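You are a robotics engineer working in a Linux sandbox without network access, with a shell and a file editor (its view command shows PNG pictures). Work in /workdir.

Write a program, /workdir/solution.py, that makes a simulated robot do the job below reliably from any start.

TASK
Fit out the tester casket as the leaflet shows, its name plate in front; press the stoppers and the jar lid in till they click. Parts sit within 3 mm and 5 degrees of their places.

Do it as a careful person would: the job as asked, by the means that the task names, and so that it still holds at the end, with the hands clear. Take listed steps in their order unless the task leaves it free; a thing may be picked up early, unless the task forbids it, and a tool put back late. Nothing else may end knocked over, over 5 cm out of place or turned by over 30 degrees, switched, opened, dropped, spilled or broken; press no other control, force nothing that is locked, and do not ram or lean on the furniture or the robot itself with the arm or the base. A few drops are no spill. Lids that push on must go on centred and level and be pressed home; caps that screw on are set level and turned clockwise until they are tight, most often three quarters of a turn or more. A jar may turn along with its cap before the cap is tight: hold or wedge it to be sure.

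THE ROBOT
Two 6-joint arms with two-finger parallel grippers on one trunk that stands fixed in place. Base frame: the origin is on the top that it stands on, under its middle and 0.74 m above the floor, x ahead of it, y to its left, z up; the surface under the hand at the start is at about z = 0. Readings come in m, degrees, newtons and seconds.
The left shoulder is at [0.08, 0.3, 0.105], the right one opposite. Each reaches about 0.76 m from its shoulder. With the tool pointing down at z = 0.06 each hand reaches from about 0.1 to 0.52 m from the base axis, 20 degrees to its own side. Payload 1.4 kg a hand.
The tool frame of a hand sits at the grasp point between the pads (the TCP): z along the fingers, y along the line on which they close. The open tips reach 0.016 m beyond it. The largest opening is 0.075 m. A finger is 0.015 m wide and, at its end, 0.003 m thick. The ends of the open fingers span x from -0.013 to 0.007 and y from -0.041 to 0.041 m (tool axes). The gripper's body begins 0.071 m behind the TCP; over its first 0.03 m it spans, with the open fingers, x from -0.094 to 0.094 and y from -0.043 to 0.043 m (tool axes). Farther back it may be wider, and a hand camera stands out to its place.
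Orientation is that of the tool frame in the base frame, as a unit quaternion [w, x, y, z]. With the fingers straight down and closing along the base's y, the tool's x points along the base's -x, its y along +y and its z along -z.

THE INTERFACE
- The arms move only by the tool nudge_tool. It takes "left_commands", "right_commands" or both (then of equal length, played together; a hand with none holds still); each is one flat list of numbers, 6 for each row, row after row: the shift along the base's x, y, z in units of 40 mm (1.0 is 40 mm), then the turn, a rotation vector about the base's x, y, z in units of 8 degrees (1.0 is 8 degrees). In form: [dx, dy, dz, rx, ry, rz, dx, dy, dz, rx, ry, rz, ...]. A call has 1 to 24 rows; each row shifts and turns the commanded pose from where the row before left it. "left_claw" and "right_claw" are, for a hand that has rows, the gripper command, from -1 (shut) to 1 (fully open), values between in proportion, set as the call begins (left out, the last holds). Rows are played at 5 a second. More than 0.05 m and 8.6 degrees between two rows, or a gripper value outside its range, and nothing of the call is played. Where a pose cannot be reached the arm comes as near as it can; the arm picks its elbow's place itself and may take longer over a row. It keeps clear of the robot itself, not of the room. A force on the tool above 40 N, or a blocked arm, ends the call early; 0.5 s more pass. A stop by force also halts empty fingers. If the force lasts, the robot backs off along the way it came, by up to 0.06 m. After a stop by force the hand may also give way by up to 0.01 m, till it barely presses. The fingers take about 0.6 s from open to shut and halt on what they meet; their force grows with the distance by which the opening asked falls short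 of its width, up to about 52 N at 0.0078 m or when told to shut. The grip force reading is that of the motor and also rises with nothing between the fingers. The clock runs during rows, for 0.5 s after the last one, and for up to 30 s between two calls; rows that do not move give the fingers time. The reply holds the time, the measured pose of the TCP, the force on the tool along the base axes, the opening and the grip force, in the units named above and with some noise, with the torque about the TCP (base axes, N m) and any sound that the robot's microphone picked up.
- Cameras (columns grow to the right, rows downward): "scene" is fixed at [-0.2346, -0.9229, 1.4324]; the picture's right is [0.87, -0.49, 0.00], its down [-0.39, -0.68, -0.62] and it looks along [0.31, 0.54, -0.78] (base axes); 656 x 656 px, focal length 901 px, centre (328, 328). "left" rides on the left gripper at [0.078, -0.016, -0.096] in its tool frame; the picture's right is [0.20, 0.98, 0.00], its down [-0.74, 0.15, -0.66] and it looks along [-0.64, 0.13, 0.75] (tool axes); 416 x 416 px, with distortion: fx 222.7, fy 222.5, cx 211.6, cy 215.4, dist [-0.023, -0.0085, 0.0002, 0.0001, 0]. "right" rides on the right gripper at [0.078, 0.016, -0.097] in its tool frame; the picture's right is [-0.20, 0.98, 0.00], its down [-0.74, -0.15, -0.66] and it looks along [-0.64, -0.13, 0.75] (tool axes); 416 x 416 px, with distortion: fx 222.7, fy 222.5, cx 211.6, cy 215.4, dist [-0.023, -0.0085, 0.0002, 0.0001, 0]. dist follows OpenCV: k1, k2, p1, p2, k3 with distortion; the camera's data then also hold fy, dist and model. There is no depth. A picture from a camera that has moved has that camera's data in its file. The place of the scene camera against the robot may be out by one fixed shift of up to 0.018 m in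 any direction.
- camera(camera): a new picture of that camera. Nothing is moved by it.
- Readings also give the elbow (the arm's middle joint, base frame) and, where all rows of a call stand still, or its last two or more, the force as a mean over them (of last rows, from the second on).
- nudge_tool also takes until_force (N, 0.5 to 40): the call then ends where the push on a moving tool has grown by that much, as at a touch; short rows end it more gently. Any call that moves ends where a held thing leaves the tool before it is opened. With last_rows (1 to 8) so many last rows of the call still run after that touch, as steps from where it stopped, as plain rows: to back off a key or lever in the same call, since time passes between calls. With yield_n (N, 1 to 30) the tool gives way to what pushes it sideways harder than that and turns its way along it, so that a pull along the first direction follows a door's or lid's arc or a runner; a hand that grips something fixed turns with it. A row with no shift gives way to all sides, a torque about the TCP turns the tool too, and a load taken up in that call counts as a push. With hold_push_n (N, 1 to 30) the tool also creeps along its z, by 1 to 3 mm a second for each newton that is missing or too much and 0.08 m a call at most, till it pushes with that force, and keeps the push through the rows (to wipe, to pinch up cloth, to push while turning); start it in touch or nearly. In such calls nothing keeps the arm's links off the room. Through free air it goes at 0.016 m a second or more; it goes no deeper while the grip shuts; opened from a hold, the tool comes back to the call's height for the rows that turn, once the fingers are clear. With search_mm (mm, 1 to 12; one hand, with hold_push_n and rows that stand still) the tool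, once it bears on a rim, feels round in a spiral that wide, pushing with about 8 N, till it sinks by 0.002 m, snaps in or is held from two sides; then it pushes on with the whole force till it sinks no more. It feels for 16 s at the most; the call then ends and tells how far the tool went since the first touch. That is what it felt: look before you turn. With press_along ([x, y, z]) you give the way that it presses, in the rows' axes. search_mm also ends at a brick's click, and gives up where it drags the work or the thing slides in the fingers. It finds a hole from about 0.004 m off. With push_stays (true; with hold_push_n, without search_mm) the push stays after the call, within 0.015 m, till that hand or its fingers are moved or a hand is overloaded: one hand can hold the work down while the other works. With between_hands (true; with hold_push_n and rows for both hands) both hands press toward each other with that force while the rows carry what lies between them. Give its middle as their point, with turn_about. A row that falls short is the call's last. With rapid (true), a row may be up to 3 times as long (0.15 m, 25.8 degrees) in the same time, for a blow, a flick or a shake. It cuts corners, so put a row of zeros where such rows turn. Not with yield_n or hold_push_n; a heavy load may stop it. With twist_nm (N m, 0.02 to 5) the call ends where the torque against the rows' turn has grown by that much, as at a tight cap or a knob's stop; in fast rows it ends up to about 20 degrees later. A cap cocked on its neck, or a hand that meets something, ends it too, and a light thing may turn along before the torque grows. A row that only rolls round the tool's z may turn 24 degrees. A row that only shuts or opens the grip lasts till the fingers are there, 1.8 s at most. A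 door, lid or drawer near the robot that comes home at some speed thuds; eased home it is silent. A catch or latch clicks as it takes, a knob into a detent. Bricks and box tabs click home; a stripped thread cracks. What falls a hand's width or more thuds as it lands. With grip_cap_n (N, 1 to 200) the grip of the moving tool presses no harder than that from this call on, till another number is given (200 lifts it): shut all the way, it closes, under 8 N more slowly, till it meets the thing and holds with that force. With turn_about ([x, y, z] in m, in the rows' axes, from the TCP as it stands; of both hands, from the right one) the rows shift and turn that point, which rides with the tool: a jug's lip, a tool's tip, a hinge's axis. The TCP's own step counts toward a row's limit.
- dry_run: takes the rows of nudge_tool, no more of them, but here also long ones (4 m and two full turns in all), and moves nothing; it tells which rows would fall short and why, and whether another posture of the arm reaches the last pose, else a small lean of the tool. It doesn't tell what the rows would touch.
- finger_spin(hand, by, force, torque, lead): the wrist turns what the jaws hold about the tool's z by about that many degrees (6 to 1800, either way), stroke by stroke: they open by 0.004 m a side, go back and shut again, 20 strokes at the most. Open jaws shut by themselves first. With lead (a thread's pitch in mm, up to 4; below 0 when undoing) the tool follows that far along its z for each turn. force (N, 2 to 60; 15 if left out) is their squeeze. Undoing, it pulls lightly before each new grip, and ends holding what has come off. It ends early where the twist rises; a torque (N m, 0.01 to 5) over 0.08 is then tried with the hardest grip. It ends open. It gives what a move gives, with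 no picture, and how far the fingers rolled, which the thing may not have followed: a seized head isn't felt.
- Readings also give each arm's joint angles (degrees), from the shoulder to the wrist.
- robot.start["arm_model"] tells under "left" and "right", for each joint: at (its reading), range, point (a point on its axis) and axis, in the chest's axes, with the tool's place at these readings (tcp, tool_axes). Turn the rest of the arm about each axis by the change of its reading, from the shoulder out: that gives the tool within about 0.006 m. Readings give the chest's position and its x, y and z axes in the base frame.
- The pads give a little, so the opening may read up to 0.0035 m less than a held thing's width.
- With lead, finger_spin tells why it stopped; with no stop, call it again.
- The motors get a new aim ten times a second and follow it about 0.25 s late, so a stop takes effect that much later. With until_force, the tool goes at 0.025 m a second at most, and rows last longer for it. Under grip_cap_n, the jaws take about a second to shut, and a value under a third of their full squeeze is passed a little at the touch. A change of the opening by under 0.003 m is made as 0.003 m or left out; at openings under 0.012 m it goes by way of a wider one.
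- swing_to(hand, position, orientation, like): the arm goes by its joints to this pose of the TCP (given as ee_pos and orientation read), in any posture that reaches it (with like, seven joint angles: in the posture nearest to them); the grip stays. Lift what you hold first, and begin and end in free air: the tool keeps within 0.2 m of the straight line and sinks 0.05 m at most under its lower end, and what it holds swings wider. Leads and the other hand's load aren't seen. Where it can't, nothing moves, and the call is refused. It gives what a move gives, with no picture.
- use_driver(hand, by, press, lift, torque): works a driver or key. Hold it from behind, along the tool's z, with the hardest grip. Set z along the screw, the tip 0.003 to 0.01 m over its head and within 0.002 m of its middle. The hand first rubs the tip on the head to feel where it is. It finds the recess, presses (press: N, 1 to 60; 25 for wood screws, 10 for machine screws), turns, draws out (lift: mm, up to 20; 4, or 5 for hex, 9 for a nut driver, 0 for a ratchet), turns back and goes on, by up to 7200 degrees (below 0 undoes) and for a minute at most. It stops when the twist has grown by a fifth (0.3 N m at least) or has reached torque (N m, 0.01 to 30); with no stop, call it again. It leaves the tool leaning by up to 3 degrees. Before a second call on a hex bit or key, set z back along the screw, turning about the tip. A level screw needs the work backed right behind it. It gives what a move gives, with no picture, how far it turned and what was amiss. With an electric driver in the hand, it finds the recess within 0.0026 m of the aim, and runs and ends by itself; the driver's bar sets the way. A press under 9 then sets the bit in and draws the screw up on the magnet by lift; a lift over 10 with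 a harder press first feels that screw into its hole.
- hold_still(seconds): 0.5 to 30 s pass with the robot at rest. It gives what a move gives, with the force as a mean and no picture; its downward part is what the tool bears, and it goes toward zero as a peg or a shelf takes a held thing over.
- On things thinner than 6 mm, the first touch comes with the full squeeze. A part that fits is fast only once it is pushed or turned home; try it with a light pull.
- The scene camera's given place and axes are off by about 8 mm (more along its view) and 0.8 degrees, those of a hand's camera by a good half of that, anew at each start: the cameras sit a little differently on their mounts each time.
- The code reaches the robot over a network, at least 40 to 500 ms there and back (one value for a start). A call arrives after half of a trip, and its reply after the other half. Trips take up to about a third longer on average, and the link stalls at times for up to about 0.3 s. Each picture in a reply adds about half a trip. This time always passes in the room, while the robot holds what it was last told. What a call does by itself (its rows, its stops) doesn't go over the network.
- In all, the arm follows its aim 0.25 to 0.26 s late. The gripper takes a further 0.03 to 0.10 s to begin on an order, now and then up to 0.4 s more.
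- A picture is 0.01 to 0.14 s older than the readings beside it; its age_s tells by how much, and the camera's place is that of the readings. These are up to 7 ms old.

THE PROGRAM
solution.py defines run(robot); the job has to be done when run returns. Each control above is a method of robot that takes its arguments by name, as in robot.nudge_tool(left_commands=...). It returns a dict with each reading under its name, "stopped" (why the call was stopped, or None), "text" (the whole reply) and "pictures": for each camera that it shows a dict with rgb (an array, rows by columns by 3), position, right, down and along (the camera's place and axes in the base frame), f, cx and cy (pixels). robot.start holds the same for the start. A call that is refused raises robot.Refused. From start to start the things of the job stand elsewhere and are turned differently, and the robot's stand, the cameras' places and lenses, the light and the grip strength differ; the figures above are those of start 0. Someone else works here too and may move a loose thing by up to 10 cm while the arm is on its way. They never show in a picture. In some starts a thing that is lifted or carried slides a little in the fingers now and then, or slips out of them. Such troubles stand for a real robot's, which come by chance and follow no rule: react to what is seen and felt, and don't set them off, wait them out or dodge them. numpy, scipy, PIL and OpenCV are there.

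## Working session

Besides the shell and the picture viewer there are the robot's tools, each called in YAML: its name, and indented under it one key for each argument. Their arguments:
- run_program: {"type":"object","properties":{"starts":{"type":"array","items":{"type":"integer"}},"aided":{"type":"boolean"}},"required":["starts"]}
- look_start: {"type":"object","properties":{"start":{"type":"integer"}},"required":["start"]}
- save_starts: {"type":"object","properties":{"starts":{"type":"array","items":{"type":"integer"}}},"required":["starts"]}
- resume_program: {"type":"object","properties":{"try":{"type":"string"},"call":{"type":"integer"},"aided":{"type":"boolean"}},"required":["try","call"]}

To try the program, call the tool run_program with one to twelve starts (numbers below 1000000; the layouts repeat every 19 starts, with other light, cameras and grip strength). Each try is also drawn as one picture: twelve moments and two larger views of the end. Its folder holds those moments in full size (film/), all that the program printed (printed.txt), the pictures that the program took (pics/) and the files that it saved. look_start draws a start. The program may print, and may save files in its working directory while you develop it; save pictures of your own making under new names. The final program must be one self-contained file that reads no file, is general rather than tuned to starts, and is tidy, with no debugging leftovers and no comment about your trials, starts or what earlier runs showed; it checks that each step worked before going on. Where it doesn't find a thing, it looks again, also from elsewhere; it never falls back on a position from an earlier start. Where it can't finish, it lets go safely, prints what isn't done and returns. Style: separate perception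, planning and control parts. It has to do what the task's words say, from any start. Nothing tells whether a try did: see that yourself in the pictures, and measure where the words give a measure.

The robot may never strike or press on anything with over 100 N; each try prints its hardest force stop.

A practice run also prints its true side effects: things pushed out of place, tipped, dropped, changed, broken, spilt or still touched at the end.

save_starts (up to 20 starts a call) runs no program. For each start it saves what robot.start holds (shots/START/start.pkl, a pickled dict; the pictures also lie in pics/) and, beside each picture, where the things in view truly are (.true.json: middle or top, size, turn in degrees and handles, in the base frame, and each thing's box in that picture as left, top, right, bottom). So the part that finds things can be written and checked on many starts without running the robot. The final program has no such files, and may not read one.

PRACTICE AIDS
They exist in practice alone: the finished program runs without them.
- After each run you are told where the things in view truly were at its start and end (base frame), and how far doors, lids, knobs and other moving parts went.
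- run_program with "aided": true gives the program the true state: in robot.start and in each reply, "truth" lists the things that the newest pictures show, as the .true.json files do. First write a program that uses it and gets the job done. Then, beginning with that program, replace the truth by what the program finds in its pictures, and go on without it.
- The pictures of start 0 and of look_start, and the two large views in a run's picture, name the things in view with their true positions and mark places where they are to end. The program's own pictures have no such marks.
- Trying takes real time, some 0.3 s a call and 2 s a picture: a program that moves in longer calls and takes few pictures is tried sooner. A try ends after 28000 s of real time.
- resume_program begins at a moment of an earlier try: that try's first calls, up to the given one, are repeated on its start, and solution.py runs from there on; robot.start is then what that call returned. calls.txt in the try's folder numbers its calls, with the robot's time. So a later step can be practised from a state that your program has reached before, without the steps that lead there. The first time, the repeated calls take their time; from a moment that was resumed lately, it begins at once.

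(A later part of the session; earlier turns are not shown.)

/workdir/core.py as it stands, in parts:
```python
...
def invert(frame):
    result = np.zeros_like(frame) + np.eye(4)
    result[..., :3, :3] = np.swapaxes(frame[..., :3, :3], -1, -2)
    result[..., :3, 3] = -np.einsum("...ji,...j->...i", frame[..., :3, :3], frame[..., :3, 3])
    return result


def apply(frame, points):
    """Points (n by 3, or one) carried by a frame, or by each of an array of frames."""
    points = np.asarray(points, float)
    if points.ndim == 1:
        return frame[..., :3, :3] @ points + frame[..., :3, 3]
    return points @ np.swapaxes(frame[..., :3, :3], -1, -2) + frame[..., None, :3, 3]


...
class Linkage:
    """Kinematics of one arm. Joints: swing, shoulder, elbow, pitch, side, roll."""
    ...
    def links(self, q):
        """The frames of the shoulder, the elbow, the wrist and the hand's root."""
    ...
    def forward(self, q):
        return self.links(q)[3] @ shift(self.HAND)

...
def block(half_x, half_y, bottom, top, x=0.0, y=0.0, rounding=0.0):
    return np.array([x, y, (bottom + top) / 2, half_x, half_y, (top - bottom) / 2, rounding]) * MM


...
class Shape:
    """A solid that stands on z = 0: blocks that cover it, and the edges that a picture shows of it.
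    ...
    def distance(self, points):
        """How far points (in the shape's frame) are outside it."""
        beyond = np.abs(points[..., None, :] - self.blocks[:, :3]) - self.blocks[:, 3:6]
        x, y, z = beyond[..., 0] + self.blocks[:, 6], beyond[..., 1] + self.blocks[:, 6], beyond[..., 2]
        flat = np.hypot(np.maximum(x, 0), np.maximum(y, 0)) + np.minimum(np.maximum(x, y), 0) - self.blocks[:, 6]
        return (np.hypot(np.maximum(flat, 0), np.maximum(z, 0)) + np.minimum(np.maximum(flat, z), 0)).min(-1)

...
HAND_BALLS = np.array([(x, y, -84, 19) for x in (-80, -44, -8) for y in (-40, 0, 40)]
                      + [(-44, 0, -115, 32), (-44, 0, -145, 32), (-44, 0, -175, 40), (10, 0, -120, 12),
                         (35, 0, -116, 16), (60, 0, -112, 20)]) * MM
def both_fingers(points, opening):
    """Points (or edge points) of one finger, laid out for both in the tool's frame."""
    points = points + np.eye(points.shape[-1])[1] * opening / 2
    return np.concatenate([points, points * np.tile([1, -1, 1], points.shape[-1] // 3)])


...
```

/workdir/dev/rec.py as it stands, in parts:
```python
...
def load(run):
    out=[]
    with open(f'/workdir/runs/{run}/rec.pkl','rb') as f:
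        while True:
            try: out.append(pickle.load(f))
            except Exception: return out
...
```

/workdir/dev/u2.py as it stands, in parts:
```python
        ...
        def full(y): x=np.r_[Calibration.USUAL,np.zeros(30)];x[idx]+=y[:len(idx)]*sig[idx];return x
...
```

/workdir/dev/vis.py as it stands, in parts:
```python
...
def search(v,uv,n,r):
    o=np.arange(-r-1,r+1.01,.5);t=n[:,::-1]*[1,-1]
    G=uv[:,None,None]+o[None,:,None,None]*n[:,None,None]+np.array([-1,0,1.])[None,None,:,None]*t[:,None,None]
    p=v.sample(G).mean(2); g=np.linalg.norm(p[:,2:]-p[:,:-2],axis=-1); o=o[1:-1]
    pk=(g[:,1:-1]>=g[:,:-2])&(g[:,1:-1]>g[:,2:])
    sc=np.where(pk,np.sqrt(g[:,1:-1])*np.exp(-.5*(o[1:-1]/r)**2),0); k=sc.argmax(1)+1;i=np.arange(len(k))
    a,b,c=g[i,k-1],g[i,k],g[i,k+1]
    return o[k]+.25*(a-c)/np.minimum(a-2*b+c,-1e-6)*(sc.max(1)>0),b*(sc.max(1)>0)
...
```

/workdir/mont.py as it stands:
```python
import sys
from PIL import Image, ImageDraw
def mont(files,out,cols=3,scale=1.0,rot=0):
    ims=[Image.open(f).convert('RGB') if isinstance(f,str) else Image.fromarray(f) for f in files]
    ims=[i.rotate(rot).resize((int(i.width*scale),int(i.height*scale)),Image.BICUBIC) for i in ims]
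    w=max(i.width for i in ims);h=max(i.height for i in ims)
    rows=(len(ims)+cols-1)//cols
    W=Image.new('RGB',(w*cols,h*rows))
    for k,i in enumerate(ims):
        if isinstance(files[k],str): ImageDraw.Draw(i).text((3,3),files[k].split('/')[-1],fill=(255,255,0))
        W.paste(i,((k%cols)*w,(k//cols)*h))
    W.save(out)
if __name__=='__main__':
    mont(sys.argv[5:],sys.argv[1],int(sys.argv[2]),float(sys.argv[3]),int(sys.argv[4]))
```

```bash
cd /workdir; cat src/g_plan.py src/h_grasp.py src/m_arm.py dev/ex.py dev/rec.py dev/replay.py build.py solution.py
```

```text
# ======================================================================================
# Planning: clearances and paths
# ======================================================================================


class Trouble(Exception):
    """A step did not work out."""


def gaps(points, radii, things):
    """For each set of balls (sets by balls by 3), the least gap to the table or a thing."""
    flat, sizes = points.reshape(-1, 3), np.tile(radii, len(points))
    gap = flat[:, 2] - np.where(sizes > 0, sizes, -6 * MM)
    for thing in things:
        middle, reach = thing.middle, thing.shape.radius + 0.03
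        near = np.flatnonzero(np.abs(flat[:, 0] - middle[0]) < reach + sizes)
        near = near[np.linalg.norm(flat[near] - middle, axis=1) < reach + sizes[near]]
        gap[near] = np.minimum(gap[near], thing.shape.distance(apply(invert(thing.pose), flat[near])) - sizes[near])
    return np.minimum(gap.reshape(len(points), len(radii)).min(1), 0.03)


class Reach:
    """What one arm can do among the things, without moving it."""

    def __init__(self, side, calibration):
        self.side, self.calibration, self.linkage = side, calibration, calibration.linkages[side]

    def angles(self, tools):
        return self.calibration.angles(self.side, tools)

    def tools(self, angles):
        return self.calibration.tool(Posture(self.side, angles, 0))

    def margin(self, tools):
        return self.linkage.margin(self.angles(tools))

    def clearance(self, angles, opening, things, load=None):
        """The least gap of the hand, the arm and its load (points in the tool's frame) in each posture."""
        tools, (upper, fore, wrist, _) = self.tools(angles), self.linkage.links(angles)
        lens = self.calibration.mount(self.side)[:3, 3] + [0.006, 0, -0.008]
        skin = np.vstack([both_fingers(FINGER_SKIN, opening)] + ([] if load is None else [load]))
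        balls = np.vstack([HAND_BALLS, np.r_[lens, 0.021]])
        hand = apply(tools, balls[:, :3])
        forearm = np.stack([wrist[:, :3, 3] + share * (fore - wrist)[:, :3, 3] for share in (0, 0.25, 0.5)], 1)
        gap = gaps(np.concatenate([apply(tools, skin), hand, forearm], 1),
                   np.r_[np.zeros(len(skin)), balls[:, 3], 0.045, 0.04, 0.04], things)
        own = apply(invert(upper), hand)
        own[..., 2] -= np.clip(own[..., 2], 0, self.linkage.UPPER)
        return np.minimum(gap, (np.linalg.norm(own, axis=-1) - balls[:, 3] - 0.035).min(1))

    def risk(self, tools, opening, things, load=None, least=2 * MM):
        """A cost for each row of tool poses that the hand has to pass; infinite where it cannot."""
        angles = self.angles(tools)
        margin = self.linkage.margin(angles).min(1)
        good = np.flatnonzero(margin > 2.5)
        cost = np.full(len(tools), np.inf)
        if len(good):
            gap = self.clearance(angles[good].reshape(-1, 6), opening, things, load).reshape(len(good), -1).min(1)
            cost[good] = np.where(gap > least, 2 * np.exp(-gap / 0.005), np.inf) + 1.5 * np.exp(-margin[good] / 5)
        return cost

    def _vias(self, start, goal):
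        """Postures over both ends and over the way between them, with the hand's pitch kept as far as may be."""
        random = np.random.default_rng(0)
        lifts = np.array([(6, 0), (12, 4), (20, 10), (30, 22), (18, -6), (35, 10), (45, 35)])
        lifts = np.vstack([lifts, lifts, random.uniform((2, -10), (45, 35), (70, 2))])
        shares = np.r_[np.zeros(7), np.ones(7), random.choice([0, 0, 0.5, 1, 1], 70)]
        vias = start + shares[:, None] * (goal - start) + lifts @ [[0, -1, 0, 1, 0, 0], [0, 0, 1, -1, 0, 0]]
        vias[14:] += random.normal(size=(70, 6)) * [20, 0, 0, 4, 8, 20]
        return np.clip(vias, self.linkage.LOW + 3, self.linkage.HIGH - 3)

    def route(self, start, goal, opening, things, load=None):
        """Corners in joint space of a way that keeps clear of the things."""
        ends = self.tools(np.array([start, goal]))[:, :3, 3]
        room = self.clearance(np.array([start, goal]), opening, things, load)

        def shortfall(path):
            away = np.linalg.norm(self.tools(path)[:, None, :3, 3] - ends, axis=-1)
            wanted = np.minimum(0.016, (room - 0.3 * np.abs(room) - MM + 0.25 * away).min(1))
            return wanted - self.clearance(path, opening, things, load)

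        vias = self._vias(start, goal)
        corners = np.vstack([start, goal, vias[shortfall(vias) <= 0]])
        costs = 10 + np.linalg.norm((corners[:, None] - corners) * [1, 1, 1, 0.6, 0.6, 0.4], axis=-1)
        checked = set()
        while len(checked) < 400:
            lengths, previous = dijkstra(costs, indices=1, return_predecessors=True)
            if np.isinf(lengths[0]):
                break
            way = [0]
            while way[-1] != 1:
                way.append(previous[way[-1]])
            leg = next((leg for leg in zip(way, way[1:]) if leg not in checked), None)
            if leg is None:
                return corners[way[1:]]
            first, last = corners[list(leg)]
            short = shortfall(np.linspace(first, last, int(np.abs(last - first).max() / 1.5) + 2)).max()
            if short > 0:
                costs[leg] = costs[leg[::-1]] = costs[leg] + (3e4 * short if short < 0.007 else np.inf)
            checked |= {leg, leg[::-1]}
        raise Trouble(f"no clear way for the {self.side} arm")
# ======================================================================================
# Planning: grasps and places
# ======================================================================================

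ALL_ROUND = np.arange(0, 360, 15)


@dataclass
class Grasp:
    """A way to hold a part."""

    pinch: np.ndarray  # the tool's axes at the point between the pads, in the part's frame
    bite: float  # how far that point is from the fingertips
    width: float  # of the part there
    cost: float

    @property
    def tool(self):
        return self.pinch @ shift(-1 * MM, 0, self.bite - 16 * MM)


def grasps(frame, yaws, tilts, bite, width):
    """Grasps from above the frame. tilts maps each tilt, which lowers the camera's side, to its cost."""
    return [Grasp(frame @ turn("z", yaw) @ turn("y", -tilt) @ FINGERS_DOWN, bite * MM, width * MM, cost)
            for yaw in yaws for tilt, cost in tilts.items()]


def at(x, y, z):
    return shift(x * MM, y * MM, z * MM)


def upwards(height):
    return shift(0, 0, height)
# ======================================================================================
# Control: one arm
# ======================================================================================


class Arm:
    """Plays paths of the true tool as rows, leading each joint by what its friction holds back."""

    LAG = np.array([0.28, 0.65, 0.62, 0.45, 0.45, 0.42])
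    WIDEST = 0.075

    def __init__(self, robot, side, calibration):
        self.robot, self.side, self.calibration = robot, side, calibration
        self.linkage = calibration.linkages[side]
        self.reply = robot.start
        self.angles = self.linkage.inverse(read_tool(robot.start, side))
        self.aim = self.angles.copy()
        self.play = np.zeros(6)

    def reading(self, name):
        return np.asarray(self.reply[f"{self.side}_{name}"], float)

    @property
    def posture(self):
        return Posture(self.side, self.angles, self.play)

    @property
    def tool(self):
        return self.calibration.tool(self.posture)

    @property
    def opening(self):
        return float(self.reading("grip_width"))

    def _note(self, angles):
        self.play = np.clip(self.play + (angles - self.angles) / 0.2, -1, 1)
        self.angles = angles

    def _rows(self, aims):
        poses = self.linkage.forward(np.vstack([self.aim, aims]))
        turns = Rotation.from_matrix(poses[1:, :3, :3] @ np.swapaxes(poses[:-1, :3, :3], 1, 2)).as_rotvec()
        return np.c_[np.diff(poses[:, :3, 3], axis=0) / 0.04, turns / (8 * DEG)]

    def send(self, aims, rest=2, **options):
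        """Command joint angles row by row; tells why the arm stopped early, if it did."""
        lengths = np.linalg.norm(self._rows(aims).reshape(-1, 2, 3), axis=-1) / [1.2, 1.05]
        starts = np.vstack([self.aim, aims])
        aims = np.vstack([np.linspace(start, aim, int(length) + 2)[1:]
                          for start, aim, length in zip(starts, aims, lengths.max(1))] + [aims[-1]] * rest)
        for first in range(0, len(aims), 24):
            part = aims[first:first + 24]
            self.reply = self.robot.nudge_tool(**{f"{self.side}_commands": self._rows(part).ravel().tolist()}, **options)
            fault = self.reply["stopped"] or next((key for key in self.reply if "out of reach" in key), None)
            for aim in () if fault else part:
                self._note(np.clip(self.angles, aim - self.LAG, aim + self.LAG))
            self._note(self.linkage.inverse(read_tool(self.reply, self.side)))
            self.aim = part[-1]
            if fault:
                self.take_up()
                return fault
        return None

    def take_up(self):
        """After a call that ended elsewhere than planned, command the arm to where it is."""
        self.aim = self.angles.copy()
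        try:
            self.reply = self.robot.swing_to(
                hand=self.side, position=self.reading("ee_pos").tolist(),
                orientation=self.reading("orientation").tolist(), like=self.reading("joint angles").tolist())
        except self.robot.Refused:
            return
        self._note(self.linkage.inverse(read_tool(self.reply, self.side)))

    def led(self, path):
        """Aims that draw the joints along a path of joint angles."""
        lead, aims = np.clip(self.aim - self.angles, -self.LAG, self.LAG), []
        for step, angles in zip(np.diff(np.vstack([self.angles, path]), axis=0), path):
            lead = np.clip(lead + 5 * step, -self.LAG, self.LAG)
            aims.append(angles + lead)
        return np.array(aims)

    def swing(self, corners, pace=1.0, **options):
        """Go straight by the joints from corner to corner."""
        path = [self.angles]
        for corner in np.atleast_2d(corners):
            poses = self.linkage.forward(np.linspace(path[-1], corner, 11))
            steps = to_twist(invert(poses[:-1]) @ poses[1:]).reshape(-1, 2, 3)
            count = int(10 * (np.linalg.norm(steps, axis=-1) / [0.034, 6.5 * DEG]).max() / pace) + 1
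            path += list(np.linspace(path[-1], corner, count + 1)[1:])
        return self.send(self.led(np.array(path[1:])), **options)

    def angles_for(self, tools):
        """Joint readings along a path of true tool poses, each joint on the side of its play that it will be."""
        plain = self.calibration.angles(self.side, tools)
        plays, play = [], self.play
        for step in np.diff(np.vstack([self.angles, plain]), axis=0):
            play = np.clip(play + step / 0.4, -1, 1)
            plays.append(play)
        return self.calibration.angles(self.side, tools, np.array(plays))

    def follow(self, tools, **options):
        return self.send(self.led(self.angles_for(tools)), **options)

    def glide(self, tool, stride=0.015, **options):
        """Go along the straight line."""
        step = to_twist(invert(self.tool) @ tool)
        count = int(max(np.linalg.norm(step[:3]) / stride, np.linalg.norm(step[3:]) / (5 * DEG))) + 1
        return self.follow(between(self.tool, tool, count), **options)

    def grip(self, opening, **options):
        return self.send(self.aim[None], rest=0, **{f"{self.side}_claw": 2 * opening / self.WIDEST - 1}, **options)

    def look(self):
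        view = View(self.robot.camera(camera=self.side)["pictures"][self.side])
        self._note(self.linkage.inverse(view.pose @ invert(self.calibration.mounts[self.side])))
        view.pose = self.tool @ self.calibration.mount(self.side)
        view.cover_hand(self.tool, self.opening)
        return view


def read_tool(reply, side):
    tool = shift(reply[f"{side}_ee_pos"])
    tool[:3, :3] = Rotation.from_quat(np.roll(reply[f"{side}_orientation"], -1)).as_matrix()
    return tool
import sys;sys.path[:0]=['/workdir','/workdir/dev']
from core import *
import vis,pickle,rec
np.set_printoptions(precision=3,suppress=True,linewidth=200)
def hand(yaw=0,pitch=0,az=None):
    az=yaw if az is None else az
    return turn('z',az)@turn('y',pitch)@turn('z',yaw-az)@FINGERS_DOWN
def truth(r,name): return [on_table(*t['centre'][:2],t['yaw']) for t in r.truth if t['name'].startswith(name)]
class X:
    def __init__(s,robot):
        s.r=r=robot
        s.L={h:Linkage([.06,.3*k,.105]) for h,k in SIDES.items()}
        a=r.hold_still(seconds=.5);mounts={}
        for h in SIDES: mounts[h]=invert(read_tool(a,h))@View(r.camera(camera=h)['pictures'][h]).pose
        s.cal=Calibration(s.L,mounts,{h:s.L[h].inverse(read_tool(a,h)) for h in SIDES})
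        s.arms={h:Arm(r,h,s.cal) for h in SIDES};s.shots=[];s.moves=[]
        s.truth0=r.start.get('truth');s.world()
    def t0(s,name): return [on_table(*t['centre'][:2],t['yaw']) for t in s.truth0 if t['name'].startswith(name)]
    def viewpose(s,h,target,dist,R,pix=(211,130)):
        m=s.cal.mount(h);d=unit(np.array([(pix[0]-211)/222.6,(pix[1]-215)/222.6,1]));p=apply(m,d*dist)
        return shift(np.asarray(target)-R[:3,:3]@p)@R
    def go(s,h,T,**kw):
        a=s.arms[h];q=s.cal.angles(h,T)
        if a.linkage.margin(q)<1: print('unreachable',T[:3,3],q);return False
        q0=a.angles.copy();st=a.swing(q,**kw);s.moves.append((h,q0,a.aim.copy(),a.angles.copy()))
        if st: print('stopped',st)
        return True
    def look(s,h,tag=''):
        a=s.arms[h];v=a.look();s.shots.append((tag,h,a.posture,v.rgb,v.focal,v.centre,v.distortion,a.opening));return v
    def mask(s,v,a):
        w=a.opening/2
        for k in(1,-1):
            P=np.array([[x,k*(w+y),z] for x,y,z in[(.007,0,.016),(-.008,0,.016),(.007,.004,.016),(-.008,.004,.016),(.033,0,-.055),(.033,.025,-.055),(-.03,0,-.055),(-.03,.025,-.055)]])
            v.cover(apply(a.tool,P),4)
        v.clear[330:]=False
    def sight(s,h,lm,tag='casket'):
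        a=s.arms[h];v=s.look(h,tag);model=model_of(v,CASKET)
        C=s.cal.place(lm);f=locate(v,model,C,s.cal.uncertainty(a.posture,lm),samples=4800,keep=8)
        g=refine(v,model,f.pose,spread(8,8,8,4,4,4))
        if g.support>.6: s.cal.observe(a.posture,lm,invert(v.pose)@g.pose,g.information)
        print(f'{g.support:.2f}/{np.linalg.norm(f.pose[:3,3]-C[:3,3])*1e3:.1f}',end=' ')
        return g
    def fingers(s,h):
        a=s.arms[h];v=s.look(h);v.clear[:]=True;E=both_fingers(FINGER_EDGES,a.opening)
        f=locate(v,lambda T:E,a.tool,s.cal.uncertainty(a.posture,None));f=refine(v,lambda T:E,f.pose,spread(3,3,3,2,2,2))
        if f.support>.7: s.cal.observe(a.posture,None,invert(v.pose)@f.pose,f.information)
        print(f'F{f.support:.2f}',end=' ')
    def calibrate(s,h,lm,n=7):
        C=s.cal.place(lm)[:3,3]+[0,0,.03];az=heading(C-s.L[h].base);R=s.R[h]
        T=np.array([s.viewpose(h,C,d,hand(az+dy,p,az)@turn('x',sd)) for dy in range(-100,101,25) for p in(-40,-25,-10,0) for sd in(-20,0,20) for d in(.18,.21)])
        T=T[(T[:,2,3]>.095)];T=T[np.isfinite(R.risk(T[:,None],.075,s.things,least=.015))];Q=R.angles(T);used=[]
        for k in range(n):
            d=np.min([np.linalg.norm((Q-u)*[1,1,1,1,1.5,.6],axis=1) for u in used],0) if used else -np.abs(Q[:,4:]).sum(1)
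            q=Q[d.argmax()];used.append(q);s.travel(h,R.tools(q))
            if k in(0,3): s.fingers(h)
            s.sight(h,lm)
        s.cal.polish();print()
    def travel(s,h,T,load=None,ignore=None,pace=1):
        a=s.arms[h];R=s.R[h];st=a.swing(R.route(a.angles,R.angles(T),a.opening,[t for t in s.things if t is not ignore],load),pace)
        if st: print('stopped',st)
    def settle(s,h,T,tol=.0008,n=3):
        a=s.arms[h]
        for i in range(n):
            e=np.linalg.norm(a.tool[:3,3]-T[:3,3])
            if e<tol: break
            a.follow(T[None])
        return np.linalg.norm(a.tool[:3,3]-T[:3,3])*1e3
    def world(s):
        SH={'tester':CASKET,'long':LONG_DIVIDER,'short':SHORT_DIVIDER,'oudh':JAR,'copper':FUNNEL,'decanter':STOPPER};s.things=[]
        for t in s.truth0:
            n=t['name'].split()[0];sh=SH.get(n,DECANTER);st=shift(0,0,.007) if 'divider' in t['name'] else LYING_STOPPER if n=='decanter' else UPRIGHT
            s.things.append(Thing(n,sh,on_table(*t['centre'][:2],t['yaw'])@st,st))
        s.things+=[Thing('rack',DIVIDER_RACK,s.t0('long')[0]@shift(0,-.048,0)),Thing('pole',CAMERA_POLE,on_table(-.005,0))]+[Thing('foot',ARM_FOOT,on_table(.06,.3*k)) for k in(1,-1)]
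        s.R={h:Reach(h,s.cal) for h in SIDES}
    def get(s,n,k=0): return [t for t in s.things if t.name==n][k]
    def rep(s,h,tag):
        a=s.arms[h];print(s.r.n,tag,'tool',(a.tool[:3,3]*1e3).round(1),'lag',(a.aim-a.angles).round(1),'F',a.reading('ft_force'),'w %.1f'%(a.opening*1e3),a.reading('grasp_force'),a.reply['stopped'] or '',{k:v for k,v in a.reply.items() if k not in s.r.start and 'joints allow' not in k and 'mean force' not in k} or '')
    def show(s,v,items,name,k=70,S=4):
        c=np.clip(v.project(apply(items[0][1],items[0][0].middle)),k,416-k)
        im=vis.draw(v,[(v.project(apply(T,sh.edges(apply(invert(T),v.eye))[::2,:3])),(0,255,0)) for sh,T in items],S,(c[0]-k,c[1]-k,c[0]+k,c[1]+k))[::-1,::-1]
        cv2.imwrite(f'o{s.r.n:03d}_{name}.png',np.ascontiguousarray(im[...,::-1]))
    def park(s,h): s.travel(h,shift(.2,.46*SIDES[h],.14)@hand(50*SIDES[h]))
    def save(s): pickle.dump((s.cal,s.shots,s.moves),open('x.pkl','wb'))
import pickle,cv2,numpy as np,time
def pack(r):
    r=dict(r)
    if r.get('pictures'): r['pictures']={k:dict(p,rgb=cv2.imencode('.png',np.asarray(p['rgb']),[cv2.IMWRITE_PNG_COMPRESSION,1])[1]) for k,p in r['pictures'].items()}
    return r
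def unpack(r):
    r=dict(r)
    if r.get('pictures'): r['pictures']={k:dict(p,rgb=cv2.imdecode(p['rgb'],1)) for k,p in r['pictures'].items()}
    return r
class Rec:
    def __init__(s,robot):
        s._r=robot;s.start=robot.start;s.Refused=robot.Refused;s._f=open('rec.pkl','wb');s.n=0;s._put(('start',{},pack(robot.start)));s.truth=robot.start.get('truth');s.time=0
    def _put(s,x): pickle.dump(x,s._f);s._f.flush()
    def __getattr__(s,name):
        def call(**kw):
            r=getattr(s._r,name)(**kw);s.n+=1;s._put((name,kw,pack(r)))
            if r.get('truth'): s.truth=r['truth']
            s.time=r.get('time_s',s.time)
            return r
        return call
def load(run):
    out=[]
    with open(f'/workdir/runs/{run}/rec.pkl','rb') as f:
        while True:
            try: out.append(pickle.load(f))
            except Exception: return out
class End(BaseException): pass
class Replay:
    class Refused(Exception): pass
    def __init__(s,run,stop=None): s.log=load(run)[:stop];s.start=unpack(s.log[0][2]);s.n=0;s.truth=s.start.get('truth');s.time=0
    def __getattr__(s,name):
        def call(**kw):
            s.n+=1
            if s.n>=len(s.log): raise End('end of record')
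            if s.log[s.n][0]!=name: raise End(f'diverged at {s.n}: {name} vs {s.log[s.n][0]}')
            r=unpack(s.log[s.n][2])
            if r.get('truth'): s.truth=r['truth']
            s.time=r.get('time_s',s.time)
            return r
        return call
import sys,os,runpy,traceback;sys.path[:0]=['/workdir','/workdir/dev']
import rec
def replay(run,stop=None,prog=None):
    os.makedirs('/tmp/rp',exist_ok=True);os.chdir('/tmp/rp');os.system('rm -f /tmp/rp/*')
    rec.Rec=lambda r:r
    try: runpy.run_path(prog or f'/workdir/runs/{run}/solution.py')['run'](rec.Replay(run,stop))
    except BaseException as e:
        print('ended:',repr(e));tb=e.__traceback__;L={}
        if not isinstance(e,rec.End): traceback.print_exc(limit=-4)
        while tb: L[tb.tb_frame.f_code.co_name]=tb.tb_frame.f_locals;tb=tb.tb_next
        return L
if __name__=='__main__': replay(sys.argv[1],prog=sys.argv[2] if len(sys.argv)>2 else None)
import glob,sys
txt='\n\n'.join(open(f).read().rstrip()+'\n' for f in sorted(glob.glob('/workdir/src/*.py')))
open('/workdir/core.py','w').write(txt)
if 'final' in sys.argv: open('/workdir/solution.py','w').write(txt)
import sys; sys.path.insert(0,'/workdir/dev')
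from ex import *
def run(robot):
    r=rec.Rec(robot);r.start=dict(r.start,truth=rec.load('009_start7')[0][2]['truth']);x=X(r);x.cal=pickle.load(open('/workdir/runs/009_start7/x.pkl','rb'))[0];x.arms={h:Arm(r,h,x.cal) for h in SIDES};x.world()
    h='right';a=x.arms[h];R=x.R[h];a.take_up();x.rep(h,'resync')
    d=x.get('red');d.pose=on_table(.203,-.087,30);st=x.get('decanter',1);st.pose=d.pose@at(0,0,60);others=[t for t in x.things if t not in(st,d)]
    a.glide(upwards(.03)@shift(.01,-.01,0)@a.tool);x.rep(h,'up');a.grip(.04)
    G=grasps(at(0,0,18),ALL_ROUND,{0:0},5,18);c=R.risk(np.array([[st.pose@g.tool,upwards(.035)@st.pose@g.tool] for g in G]),.04,others);g=G[c.argmin()]
    x.travel(h,upwards(.035)@st.pose@g.tool);v=x.look(h);d.pose=measure(v,d,x.things,3,4).pose;st.pose=shift(apply(d.pose,[0,0,.06])-st.pose[:3,3])@st.pose;x.show(v,[(STOPPER,st.pose),(DECANTER,d.pose)],'set')
    T=st.pose@g.tool;a.glide(T,.008);x.settle(h,T);a.grip(0,grip_cap_n=200);a.send(a.aim[None]);x.rep(h,'gripped');T=a.tool
    for dz in(5,10,15,20,25,30,35,40):
        a.send(R.angles(upwards(-dz*MM)@T)[None]);x.rep(h,'press')
        if a.tool[2,3]<T[2,3]-.007: break
    a.send(a.angles[None]);a.grip(.04);a.send(a.aim[None]);a.glide(upwards(.035)@T);v=x.look(h);d.pose=measure(v,d,x.things,2,2).pose;x.show(v,[(STOPPER,d.pose@at(0,0,51.6)),(DECANTER,d.pose)],'set')
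    x.travel(h,x.viewpose(h,d.middle+[0,0,.03],.14,hand(57,-42),(211,150)));v=x.look(h);x.show(v,[(STOPPER,d.pose@at(0,0,51.6)),(DECANTER,d.pose)],'side')
    T=x.viewpose(h,[.116,.121,.01],.14,hand(80,-46),(211,150));T[2,3]=max(T[2,3],.022);print(T[:3,3])
    x.travel(h,shift(.3,-.3,.12)@hand(0));x.save()
    rng=np.random.default_rng(0);D=[];L=a.linkage
    print(r.dry_run(right_commands=a._rows(np.array([[100,-6,134,57,-44,77.]])).ravel().tolist()))
    for n in range(700):
        while True:
            if n%3: T=shift(rng.uniform(0,.25),rng.uniform(-.15,.15),rng.uniform(.02,.15))
            else: T=shift(rng.uniform(.0,.22),rng.uniform(-.42,-.18),rng.uniform(.02,.15))
            T=T@hand(rng.uniform(-180,180))@turn('y',rng.uniform(-45,45))@turn('x',rng.uniform(-20,20));q=L.inverse(T)
            if L.margin(q)>3 and abs(q[0])<120 and -.03<R.clearance(q[None],.04,[t for t in x.things if t.name in('pole','foot')])[0]<.03+(n%4==0): break
        aims=np.linspace(a.aim,q,9)[1:]
        try: t=robot.dry_run(right_commands=a._rows(aims).ravel().tolist())
        except robot.Refused as e: print(e);continue
        D.append((aims,t['text']))
    pickle.dump(D,open('dry.pkl','wb'))
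```

```bash
cd /workdir; python3 mont.py v/a.png 3 0.6 0 runs/010_start7/o009_set.png runs/010_start7/o024_set.png runs/010_start7/o026_side.png; python3 - <<'E'
import pickle,re,collections
D=pickle.load(open('runs/010_start7/dry.pkl','rb'))
print(len(D))
c=collections.Counter(re.sub(r'-?[\d.]+','#',t)[:170] for a,t in D)
for k,v in c.most_common(20): print(v,k)
E
```

```text
700
530 every row is in reach
62 right hand would fall short: row # (row #: the arm would meet the robot's body; short by # m and # degrees; no clear posture reaches the last pose from here; it does with
42 right hand would fall short: row # (row #: the arm would meet the robot's body; short by # m and # degrees; no clear posture reaches the last pose from here)
30 right hand would fall short: row #, # (row #: the arm would meet the robot's body; short by # m and # degrees; no clear posture reaches the last pose from here)
16 right hand would fall short: row #, # (row #: the arm would meet the robot's body; short by # m and # degrees; no clear posture reaches the last pose from here; it does w
9 right hand would fall short: row #, #, # (row #: the arm would meet the robot's body; short by # m and # degrees; no clear posture reaches the last pose from here)
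4 right hand would fall short: row #, #, # (row #: the arm would meet the robot's body; short by # m and # degrees; no clear posture reaches the last pose from here; it doe
3 right hand would fall short: row #, #, #, # (row #: the arm would meet the robot's body; short by # m and # degrees; no clear posture reaches the last pose from here; it 
3 right hand would fall short: row #, #, #, # (row #: the arm would meet the robot's body; short by # m and # degrees; no clear posture reaches the last pose from here)
1 right hand would fall short: row # (row #: the arm would meet the robot's body; short by # m and # degrees; another posture of the arm reaches the last pose)
```

View /workdir/v/a.png

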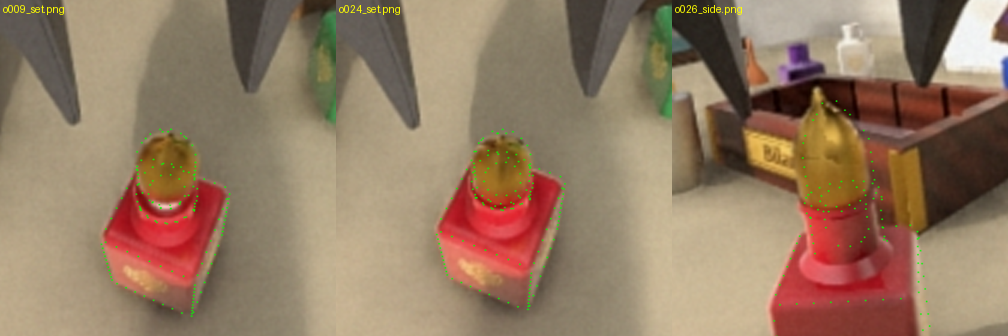

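```bash
cd /workdir; cat > dev/b1.py <<'E'
from ex import *
import re
D=pickle.load(open('/workdir/runs/010_start7/dry.pkl','rb'))
L=Linkage([.06,-.3,.105])
Q=[];Y=[]
for aims,t in D:
    m=re.search(r'fall short: row ([\d, ]+) \(',t)
    bad=[int(v) for v in m.group(1).split(',')] if m else []
    for i,q in enumerate(aims):
        if i>=4: Q.append(q);Y.append(i+1 in bad)
Q=np.array(Q);Y=np.array(Y);print(len(Y),Y.sum())
T=L.forward(Q)
if __name__=='__main__':
    P=apply(T,np.vstack([HAND_BALLS[:,:3],[[.078,.016,-.097],[0,0,0]]]));R=np.r_[HAND_BALLS[:,3],.02,.01]
    d=(np.hypot(P[...,0],P[...,1])-R)
    own=(np.hypot(P[...,0]-.06,P[...,1]+.3)-R).min(1)
    im=np.full((700,700,3),255,np.uint8)
    for k in range(len(Q)):
        j=d[k].argmin();p=P[k,j];u=p[:2]*(1-R[j]/np.hypot(*p[:2]))
        if d[k,j]<.2: cv2.circle(im,(int(350-u[1]*1600),int(350-u[0]*1600)),2,(0,0,255) if Y[k] else (0,160,0),-1)
        if d[k,j]<.2: cv2.circle(im,(int(d[k,j]*3000+50),int(690-p[2]*800)),1,(0,0,255) if Y[k] else (0,160,0),-1)
    cv2.imwrite('/workdir/v/a.png',im)
    far=d.min(1)>.15
    print('far fails',Y[far].sum(),far.sum(),np.sort(own[far&Y])[-10:],np.sort(own[far&~Y])[:10])
    print(np.sort(d.min(1)[Y&~far])[-20:],np.sort(d.min(1)[~Y])[:20])
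E
cd dev; python3 b1.py
```

```text
2800 260
far fails 158 1529 [0.071 0.074 0.076 0.076 0.082 0.083 0.09  0.092 0.099 0.103] [-0.015 -0.013 -0.012 -0.007 -0.007 -0.005 -0.002  0.004  0.005  0.005]
[0.134 0.134 0.134 0.135 0.135 0.136 0.136 0.137 0.138 0.139 0.14  0.141 0.142 0.143 0.143 0.143 0.143 0.144 0.147 0.148] [-0.017 -0.006 -0.002 -0.     0.004  0.005  0.006  0.006  0.006  0.009  0.009  0.009  0.01   0.01   0.01   0.011  0.011  0.011  0.012  0.013]
```

View /workdir/v/a.png

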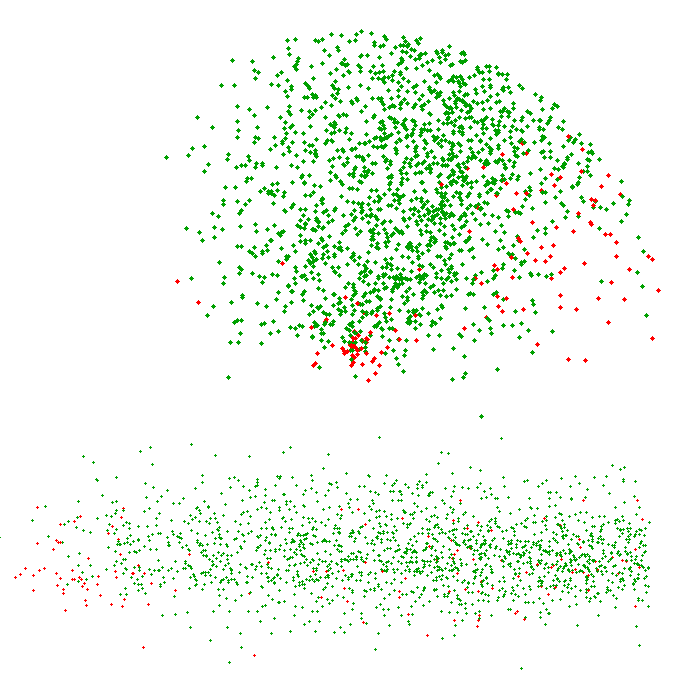

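```bash
cd /workdir/dev; cat > b2.py <<'E'
from b1 import *
up,fo,wr,ha=L.links(Q)
balls=np.vstack([HAND_BALLS,[[.078,.016,-.097,.02]],np.c_[both_fingers(FINGER_SKIN,.04),np.zeros(2*len(FINGER_SKIN))]])
P=apply(T,balls[:,:3]);R=balls[:,3]
pole=(np.hypot(P[...,0],P[...,1])-R).min(1)
own=(np.hypot(P[...,0]-.06,P[...,1]+.3)-R).min(1)
o=apply(invert(up),P);o[...,2]-=np.clip(o[...,2],0,.264);upper=(np.linalg.norm(o,axis=-1)-R).min(1)
oth=(np.hypot(P[...,0]-.06,P[...,1]-.3)-R).min(1)
im=np.full((500,1000,3),255,np.uint8)
for k in range(len(Q)):
    c=(0,0,255) if Y[k] else (0,160,0)
    if pole[k]>.06: cv2.circle(im,(int(50+own[k]*2500),int(450-upper[k]*2500)),2,c,-1) if own[k]<.17 else 0
    if own[k]>.11 and upper[k]>.08: cv2.circle(im,(int(600+pole[k]*2500),int(450-oth[k]*1500)),2,c,-1)
for v in range(0,16,2): cv2.putText(im,str(v),(50+v*25,480),0,.4,(0,0,0));cv2.putText(im,str(v),(600+v*25,480),0,.4,(0,0,0));cv2.putText(im,str(v),(5,450-v*25),0,.4,(0,0,0))
cv2.imwrite('/workdir/v/a.png',im)
k=Y&(pole>.04)&(own>.07)&(upper>.06)
for i in np.flatnonzero(k)[:25]: print(Q[i].round(),T[i,:3,3],'%.3f %.3f %.3f %.3f'%(pole[i],own[i],upper[i],oth[i]))
q=np.array([97.7,-6.4,134,57,-44,77]);T=L.forward(q);P=apply(T,balls[:,:3]);print(T[:3,3],(np.hypot(P[...,0],P[...,1])-R).min())
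E
python3 b2.py
```

```text
2800 260
[-99. -20. 136.  77. -22. -90.] [ 0.021 -0.419  0.062] 0.378 0.082 0.071 0.681
[ 53.  10. 132.  73.   7. -20.] [ 0.09  -0.202  0.038] 0.156 0.077 0.073 0.400
[-91. -11. 136.  69.  13.  63.] [ 0.056 -0.429  0.039] 0.379 0.099 0.080 0.684
[-103.  -13.  141.   68.   14.   72.] [ 0.034 -0.41   0.027] 0.356 0.083 0.064 0.662
[101.  -2. 141.  61. -17.  44.] [ 0.116 -0.181  0.023] 0.073 0.094 0.075 0.368
[ 99.  54.  53.  83. -16.  69.] [0.075 0.141 0.03 ] 0.099 0.395 0.213 0.090
[ 61. -31. 158.  13.  12.   6.] [ 0.146 -0.08   0.02 ] 0.118 0.093 0.087 0.338
[-46.   0. 131.  76.  -5. -22.] [ 0.127 -0.367  0.058] 0.335 0.076 0.060 0.607
[-85. -11. 132.  74.  11.  71.] [ 0.061 -0.433  0.057] 0.404 0.103 0.087 0.703
[-97. -12. 136.  74.  12.  81.] [ 0.038 -0.417  0.046] 0.387 0.090 0.075 0.688
[ 65.  25. 113.  51.  44. -91.] [0.062 0.048 0.043] 0.051 0.258 0.228 0.206
[89. 51. 52. 76.  4. 38.] [0.081 0.144 0.029] 0.116 0.358 0.195 0.050
[112.  -7. 130.  61.   2.  72.] [ 0.018 -0.106  0.044] 0.042 0.148 0.130 0.345
[ 0.178 -0.084  0.103] 0.050446373611117735
```

View /workdir/v/a.png

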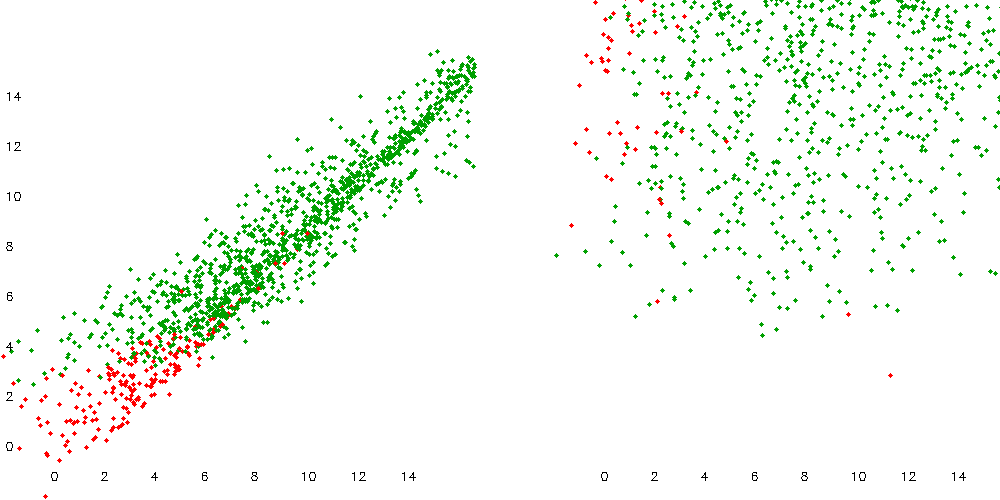

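```bash
cd /workdir/dev; cat >> b2.py <<'E'
print('----')
T=L.forward(Q);P=apply(T,balls[:,:3])
foot=Shape([block(38,102,0,6)])
fd=np.minimum((foot.distance(P-[.06,-.3,0])-R).min(1),(foot.distance(P-[.06,.3,0])-R).min(1))
k=(pole>.055)&(upper>.046)
for i in np.flatnonzero(k&Y): print(Q[i].round(),T[i,:3,3],'%.3f %.3f %.3f %.3f  foot %.3f'%(pole[i],own[i],upper[i],oth[i],fd[i]))
print(np.sort(fd[k&~Y])[:30])
k=(upper>.046)&(fd>.025)&(pole<.06)
for i in np.flatnonzero(k&Y):
    j=(np.hypot(P[i,:,0],P[i,:,1])-R).argmin();print('%.3f'%pole[i],j,P[i,j],end=' | ')
E
python3 b2.py | sed -n '/----/,$p'
```

```text
----
[-78. -12. 143.  69.  15. -47.] [ 0.148 -0.369  0.045] 0.372 0.071 0.054 0.650  foot 0.040
[-99. -20. 136.  77. -22. -90.] [ 0.021 -0.419  0.062] 0.378 0.082 0.071 0.681  foot 0.044
[ 69. -28. 157.  54. -31.  88.] [ 0.214 -0.239  0.035] 0.170 0.058 0.050 0.444  foot 0.025
[ 47.   2. 133.  73.  17.  -8.] [ 0.086 -0.191  0.054] 0.164 0.074 0.057 0.398  foot 0.029
[ 55.   2. 138.  73.  20.  -9.] [ 0.049 -0.204  0.052] 0.142 0.066 0.048 0.393  foot 0.027
[-23. -13. 144.  67. -11.  45.] [ 0.113 -0.391  0.036] 0.351 0.068 0.049 0.613  foot 0.017
[-86. -13. 135.  71.  15.  -5.] [ 0.114 -0.402  0.065] 0.347 0.050 0.046 0.633  foot 0.039
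[ 37. -23. 144.  72.  11. -68.] [ 0.09  -0.187  0.053] 0.129 0.064 0.052 0.414  foot 0.034
[ 53.  10. 132.  73.   7. -20.] [ 0.09  -0.202  0.038] 0.156 0.077 0.073 0.400  foot 0.017
[ 61.  12. 136.  73.   8. -23.] [ 0.057 -0.22   0.035] 0.143 0.053 0.063 0.387  foot 0.012
[ 85.  19. 132.  72.  -9.  26.] [ 0.112 -0.219  0.024] 0.066 0.068 0.057 0.331  foot 0.008
[-95. -24. 157.  54.  32. -71.] [ 0.175 -0.407  0.033] 0.371 0.065 0.053 0.657  foot 0.015
[ 29.   1. 143.  65.  19. -32.] [ 0.088 -0.198  0.027] 0.175 0.073 0.057 0.453  foot 0.007
[ 73. -17. 152.  60. -35.  69.] [ 0.211 -0.248  0.05 ] 0.150 0.071 0.055 0.425  foot 0.027
[-91. -11. 136.  69.  13.  63.] [ 0.056 -0.429  0.039] 0.379 0.099 0.080 0.684  foot 0.024
[-103.  -13.  141.   68.   14.   72.] [ 0.034 -0.41   0.027] 0.356 0.083 0.064 0.662  foot 0.012
[101.  -2. 141.  61. -17.  44.] [ 0.116 -0.181  0.023] 0.073 0.094 0.075 0.368  foot 0.007
[ 99.  54.  53.  83. -16.  69.] [0.075 0.141 0.03 ] 0.099 0.395 0.213 0.090  foot 0.034
[ 65.   6. 129.  83.  10.  -7.] [ 0.066 -0.208  0.076] 0.120 0.069 0.050 0.368  foot 0.054
[-11.  -8. 143.  70.  14. -36.] [ 0.141 -0.249  0.043] 0.240 0.064 0.046 0.503  foot 0.032
[ 61. -31. 158.  13.  12.   6.] [ 0.146 -0.08   0.02 ] 0.118 0.093 0.087 0.338  foot 0.019
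[ 42.  -9. 138.  77.  19. -11.] [ 0.07  -0.209  0.071] 0.178 0.052 0.048 0.428  foot 0.046
[ 51. -36. 147.  39.   6.  -2.] [ 0.169 -0.135  0.057] 0.168 0.066 0.047 0.386  foot 0.078
[-46.   0. 131.  76.  -5. -22.] [ 0.127 -0.367  0.058] 0.335 0.076 0.060 0.607  foot 0.042
[  51.  -46.  166.   45.   27. -102.] [ 0.058 -0.123  0.026] 0.098 0.050 0.046 0.391  foot 0.010
[-85. -11. 132.  74.  11.  71.] [ 0.061 -0.433  0.057] 0.404 0.103 0.087 0.703  foot 0.042
[-97. -12. 136.  74.  12.  81.] [ 0.038 -0.417  0.046] 0.387 0.090 0.075 0.688  foot 0.032
[89. 51. 52. 76.  4. 38.] [0.081 0.144 0.029] 0.116 0.358 0.195 0.050  foot 0.034
[0.011 0.012 0.017 0.017 0.021 0.021 0.022 0.025 0.027 0.028 0.029 0.029 0.032 0.032 0.033 0.034 0.034 0.035 0.035 0.035 0.036 0.036 0.037 0.038 0.038 0.039 0.039 0.039 0.039 0.041]
0.002 2 [ 0.013 -0.017  0.146] | -0.004 0 [ 0.007 -0.013  0.228] | 0.012 8 [ 0.03  -0.008  0.112] | 0.003 5 [ 0.021 -0.007  0.184] | 0.005 0 [ 0.023 -0.008  0.099] | 0.004 15 [ 0.018 -0.015  0.207] | -0.012 15 [0.006 0.005 0.14 ] | 0.034 8 [ 0.036 -0.039  0.134] | 0.023 14 [-0.016  0.04   0.189] | 0.011 8 [ 0.012 -0.028  0.134] | 0.014 19 [ 0.014 -0.002  0.069] | 0.003 2 [ 0.009 -0.021  0.185] | 0.001 1 [ 0.012 -0.016  0.175] | 0.024 5 [0.034 0.027 0.104] | 0.001 58 [-0.001 -0.     0.191] | 0.025 8 [ 0.041 -0.015  0.113] | 0.038 65 [ 0.035 -0.015  0.081] | -0.008 1 [0.01  0.003 0.151] | 0.004 2 [ 0.022 -0.004  0.14 ] | 0.003 8 [ 0.022 -0.001  0.131] | 0.024 5 [0.032 0.028 0.169] | 0.013 19 [ 0.008 -0.01   0.086] | -0.003 5 [ 0.005 -0.015  0.149] | 0.025 14 [-0.018  0.041  0.227] | 0.005 8 [-0.    -0.024  0.125] | 0.002 1 [ 0.02  -0.007  0.187] | 0.008 6 [ 0.027 -0.006  0.139] | 0.022 15 [-0.028 -0.031  0.148] | -0.002 8 [ 0.008 -0.015  0.152] | 0.028 6 [0.023 0.04  0.146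] | 0.011 81 [0.008 0.007 0.103] | 0.023 19 [0.022 0.003 0.026] | 0.016 15 [-0.016 -0.032  0.132] | 0.015 149 [0.015 0.002 0.117] | -0.006 15 [0.013 0.007 0.143] | -0.004 5 [0.013 0.007 0.184] | 0.001 23 [-0.     0.001  0.166] | 0.022 15 [-0.036 -0.022  0.14 ] | 0.013 1 [ 0.017 -0.027  0.164] | 0.017 3 [ 0.024 -0.027  0.118] | 0.021 6 [-0.018 -0.035  0.107] | 0.010 15 [ 0.019 -0.023  0.14 ] | 0.012 2 [ 0.018 -0.026  0.106] | 0.007 55 [0.002 0.007 0.192] | 0.005 5 [0.004 0.023 0.12 ] | 0.051 102 [0.038 0.034 0.04 ] | 0.033 8 [0.052 0.005 0.106] | 0.013 0 [ 0.017 -0.026  0.125] | -0.010 2 [0.009 0.001 0.145] | 0.042 6 [ 0.009 -0.06   0.124] | 0.004 93 [ 0.003 -0.002  0.103] | -0.005 15 [0.007 0.013 0.125] | 0.010 0 [-0.006 -0.029  0.138] | 0.011 151 [-0.001 -0.011  0.117] | 0.031 15 [ 0.02  -0.047  0.054] | 0.027 8 [ 0.037 -0.028  0.146] | 0.031 3 [ 0.01  -0.049  0.146] | 
```

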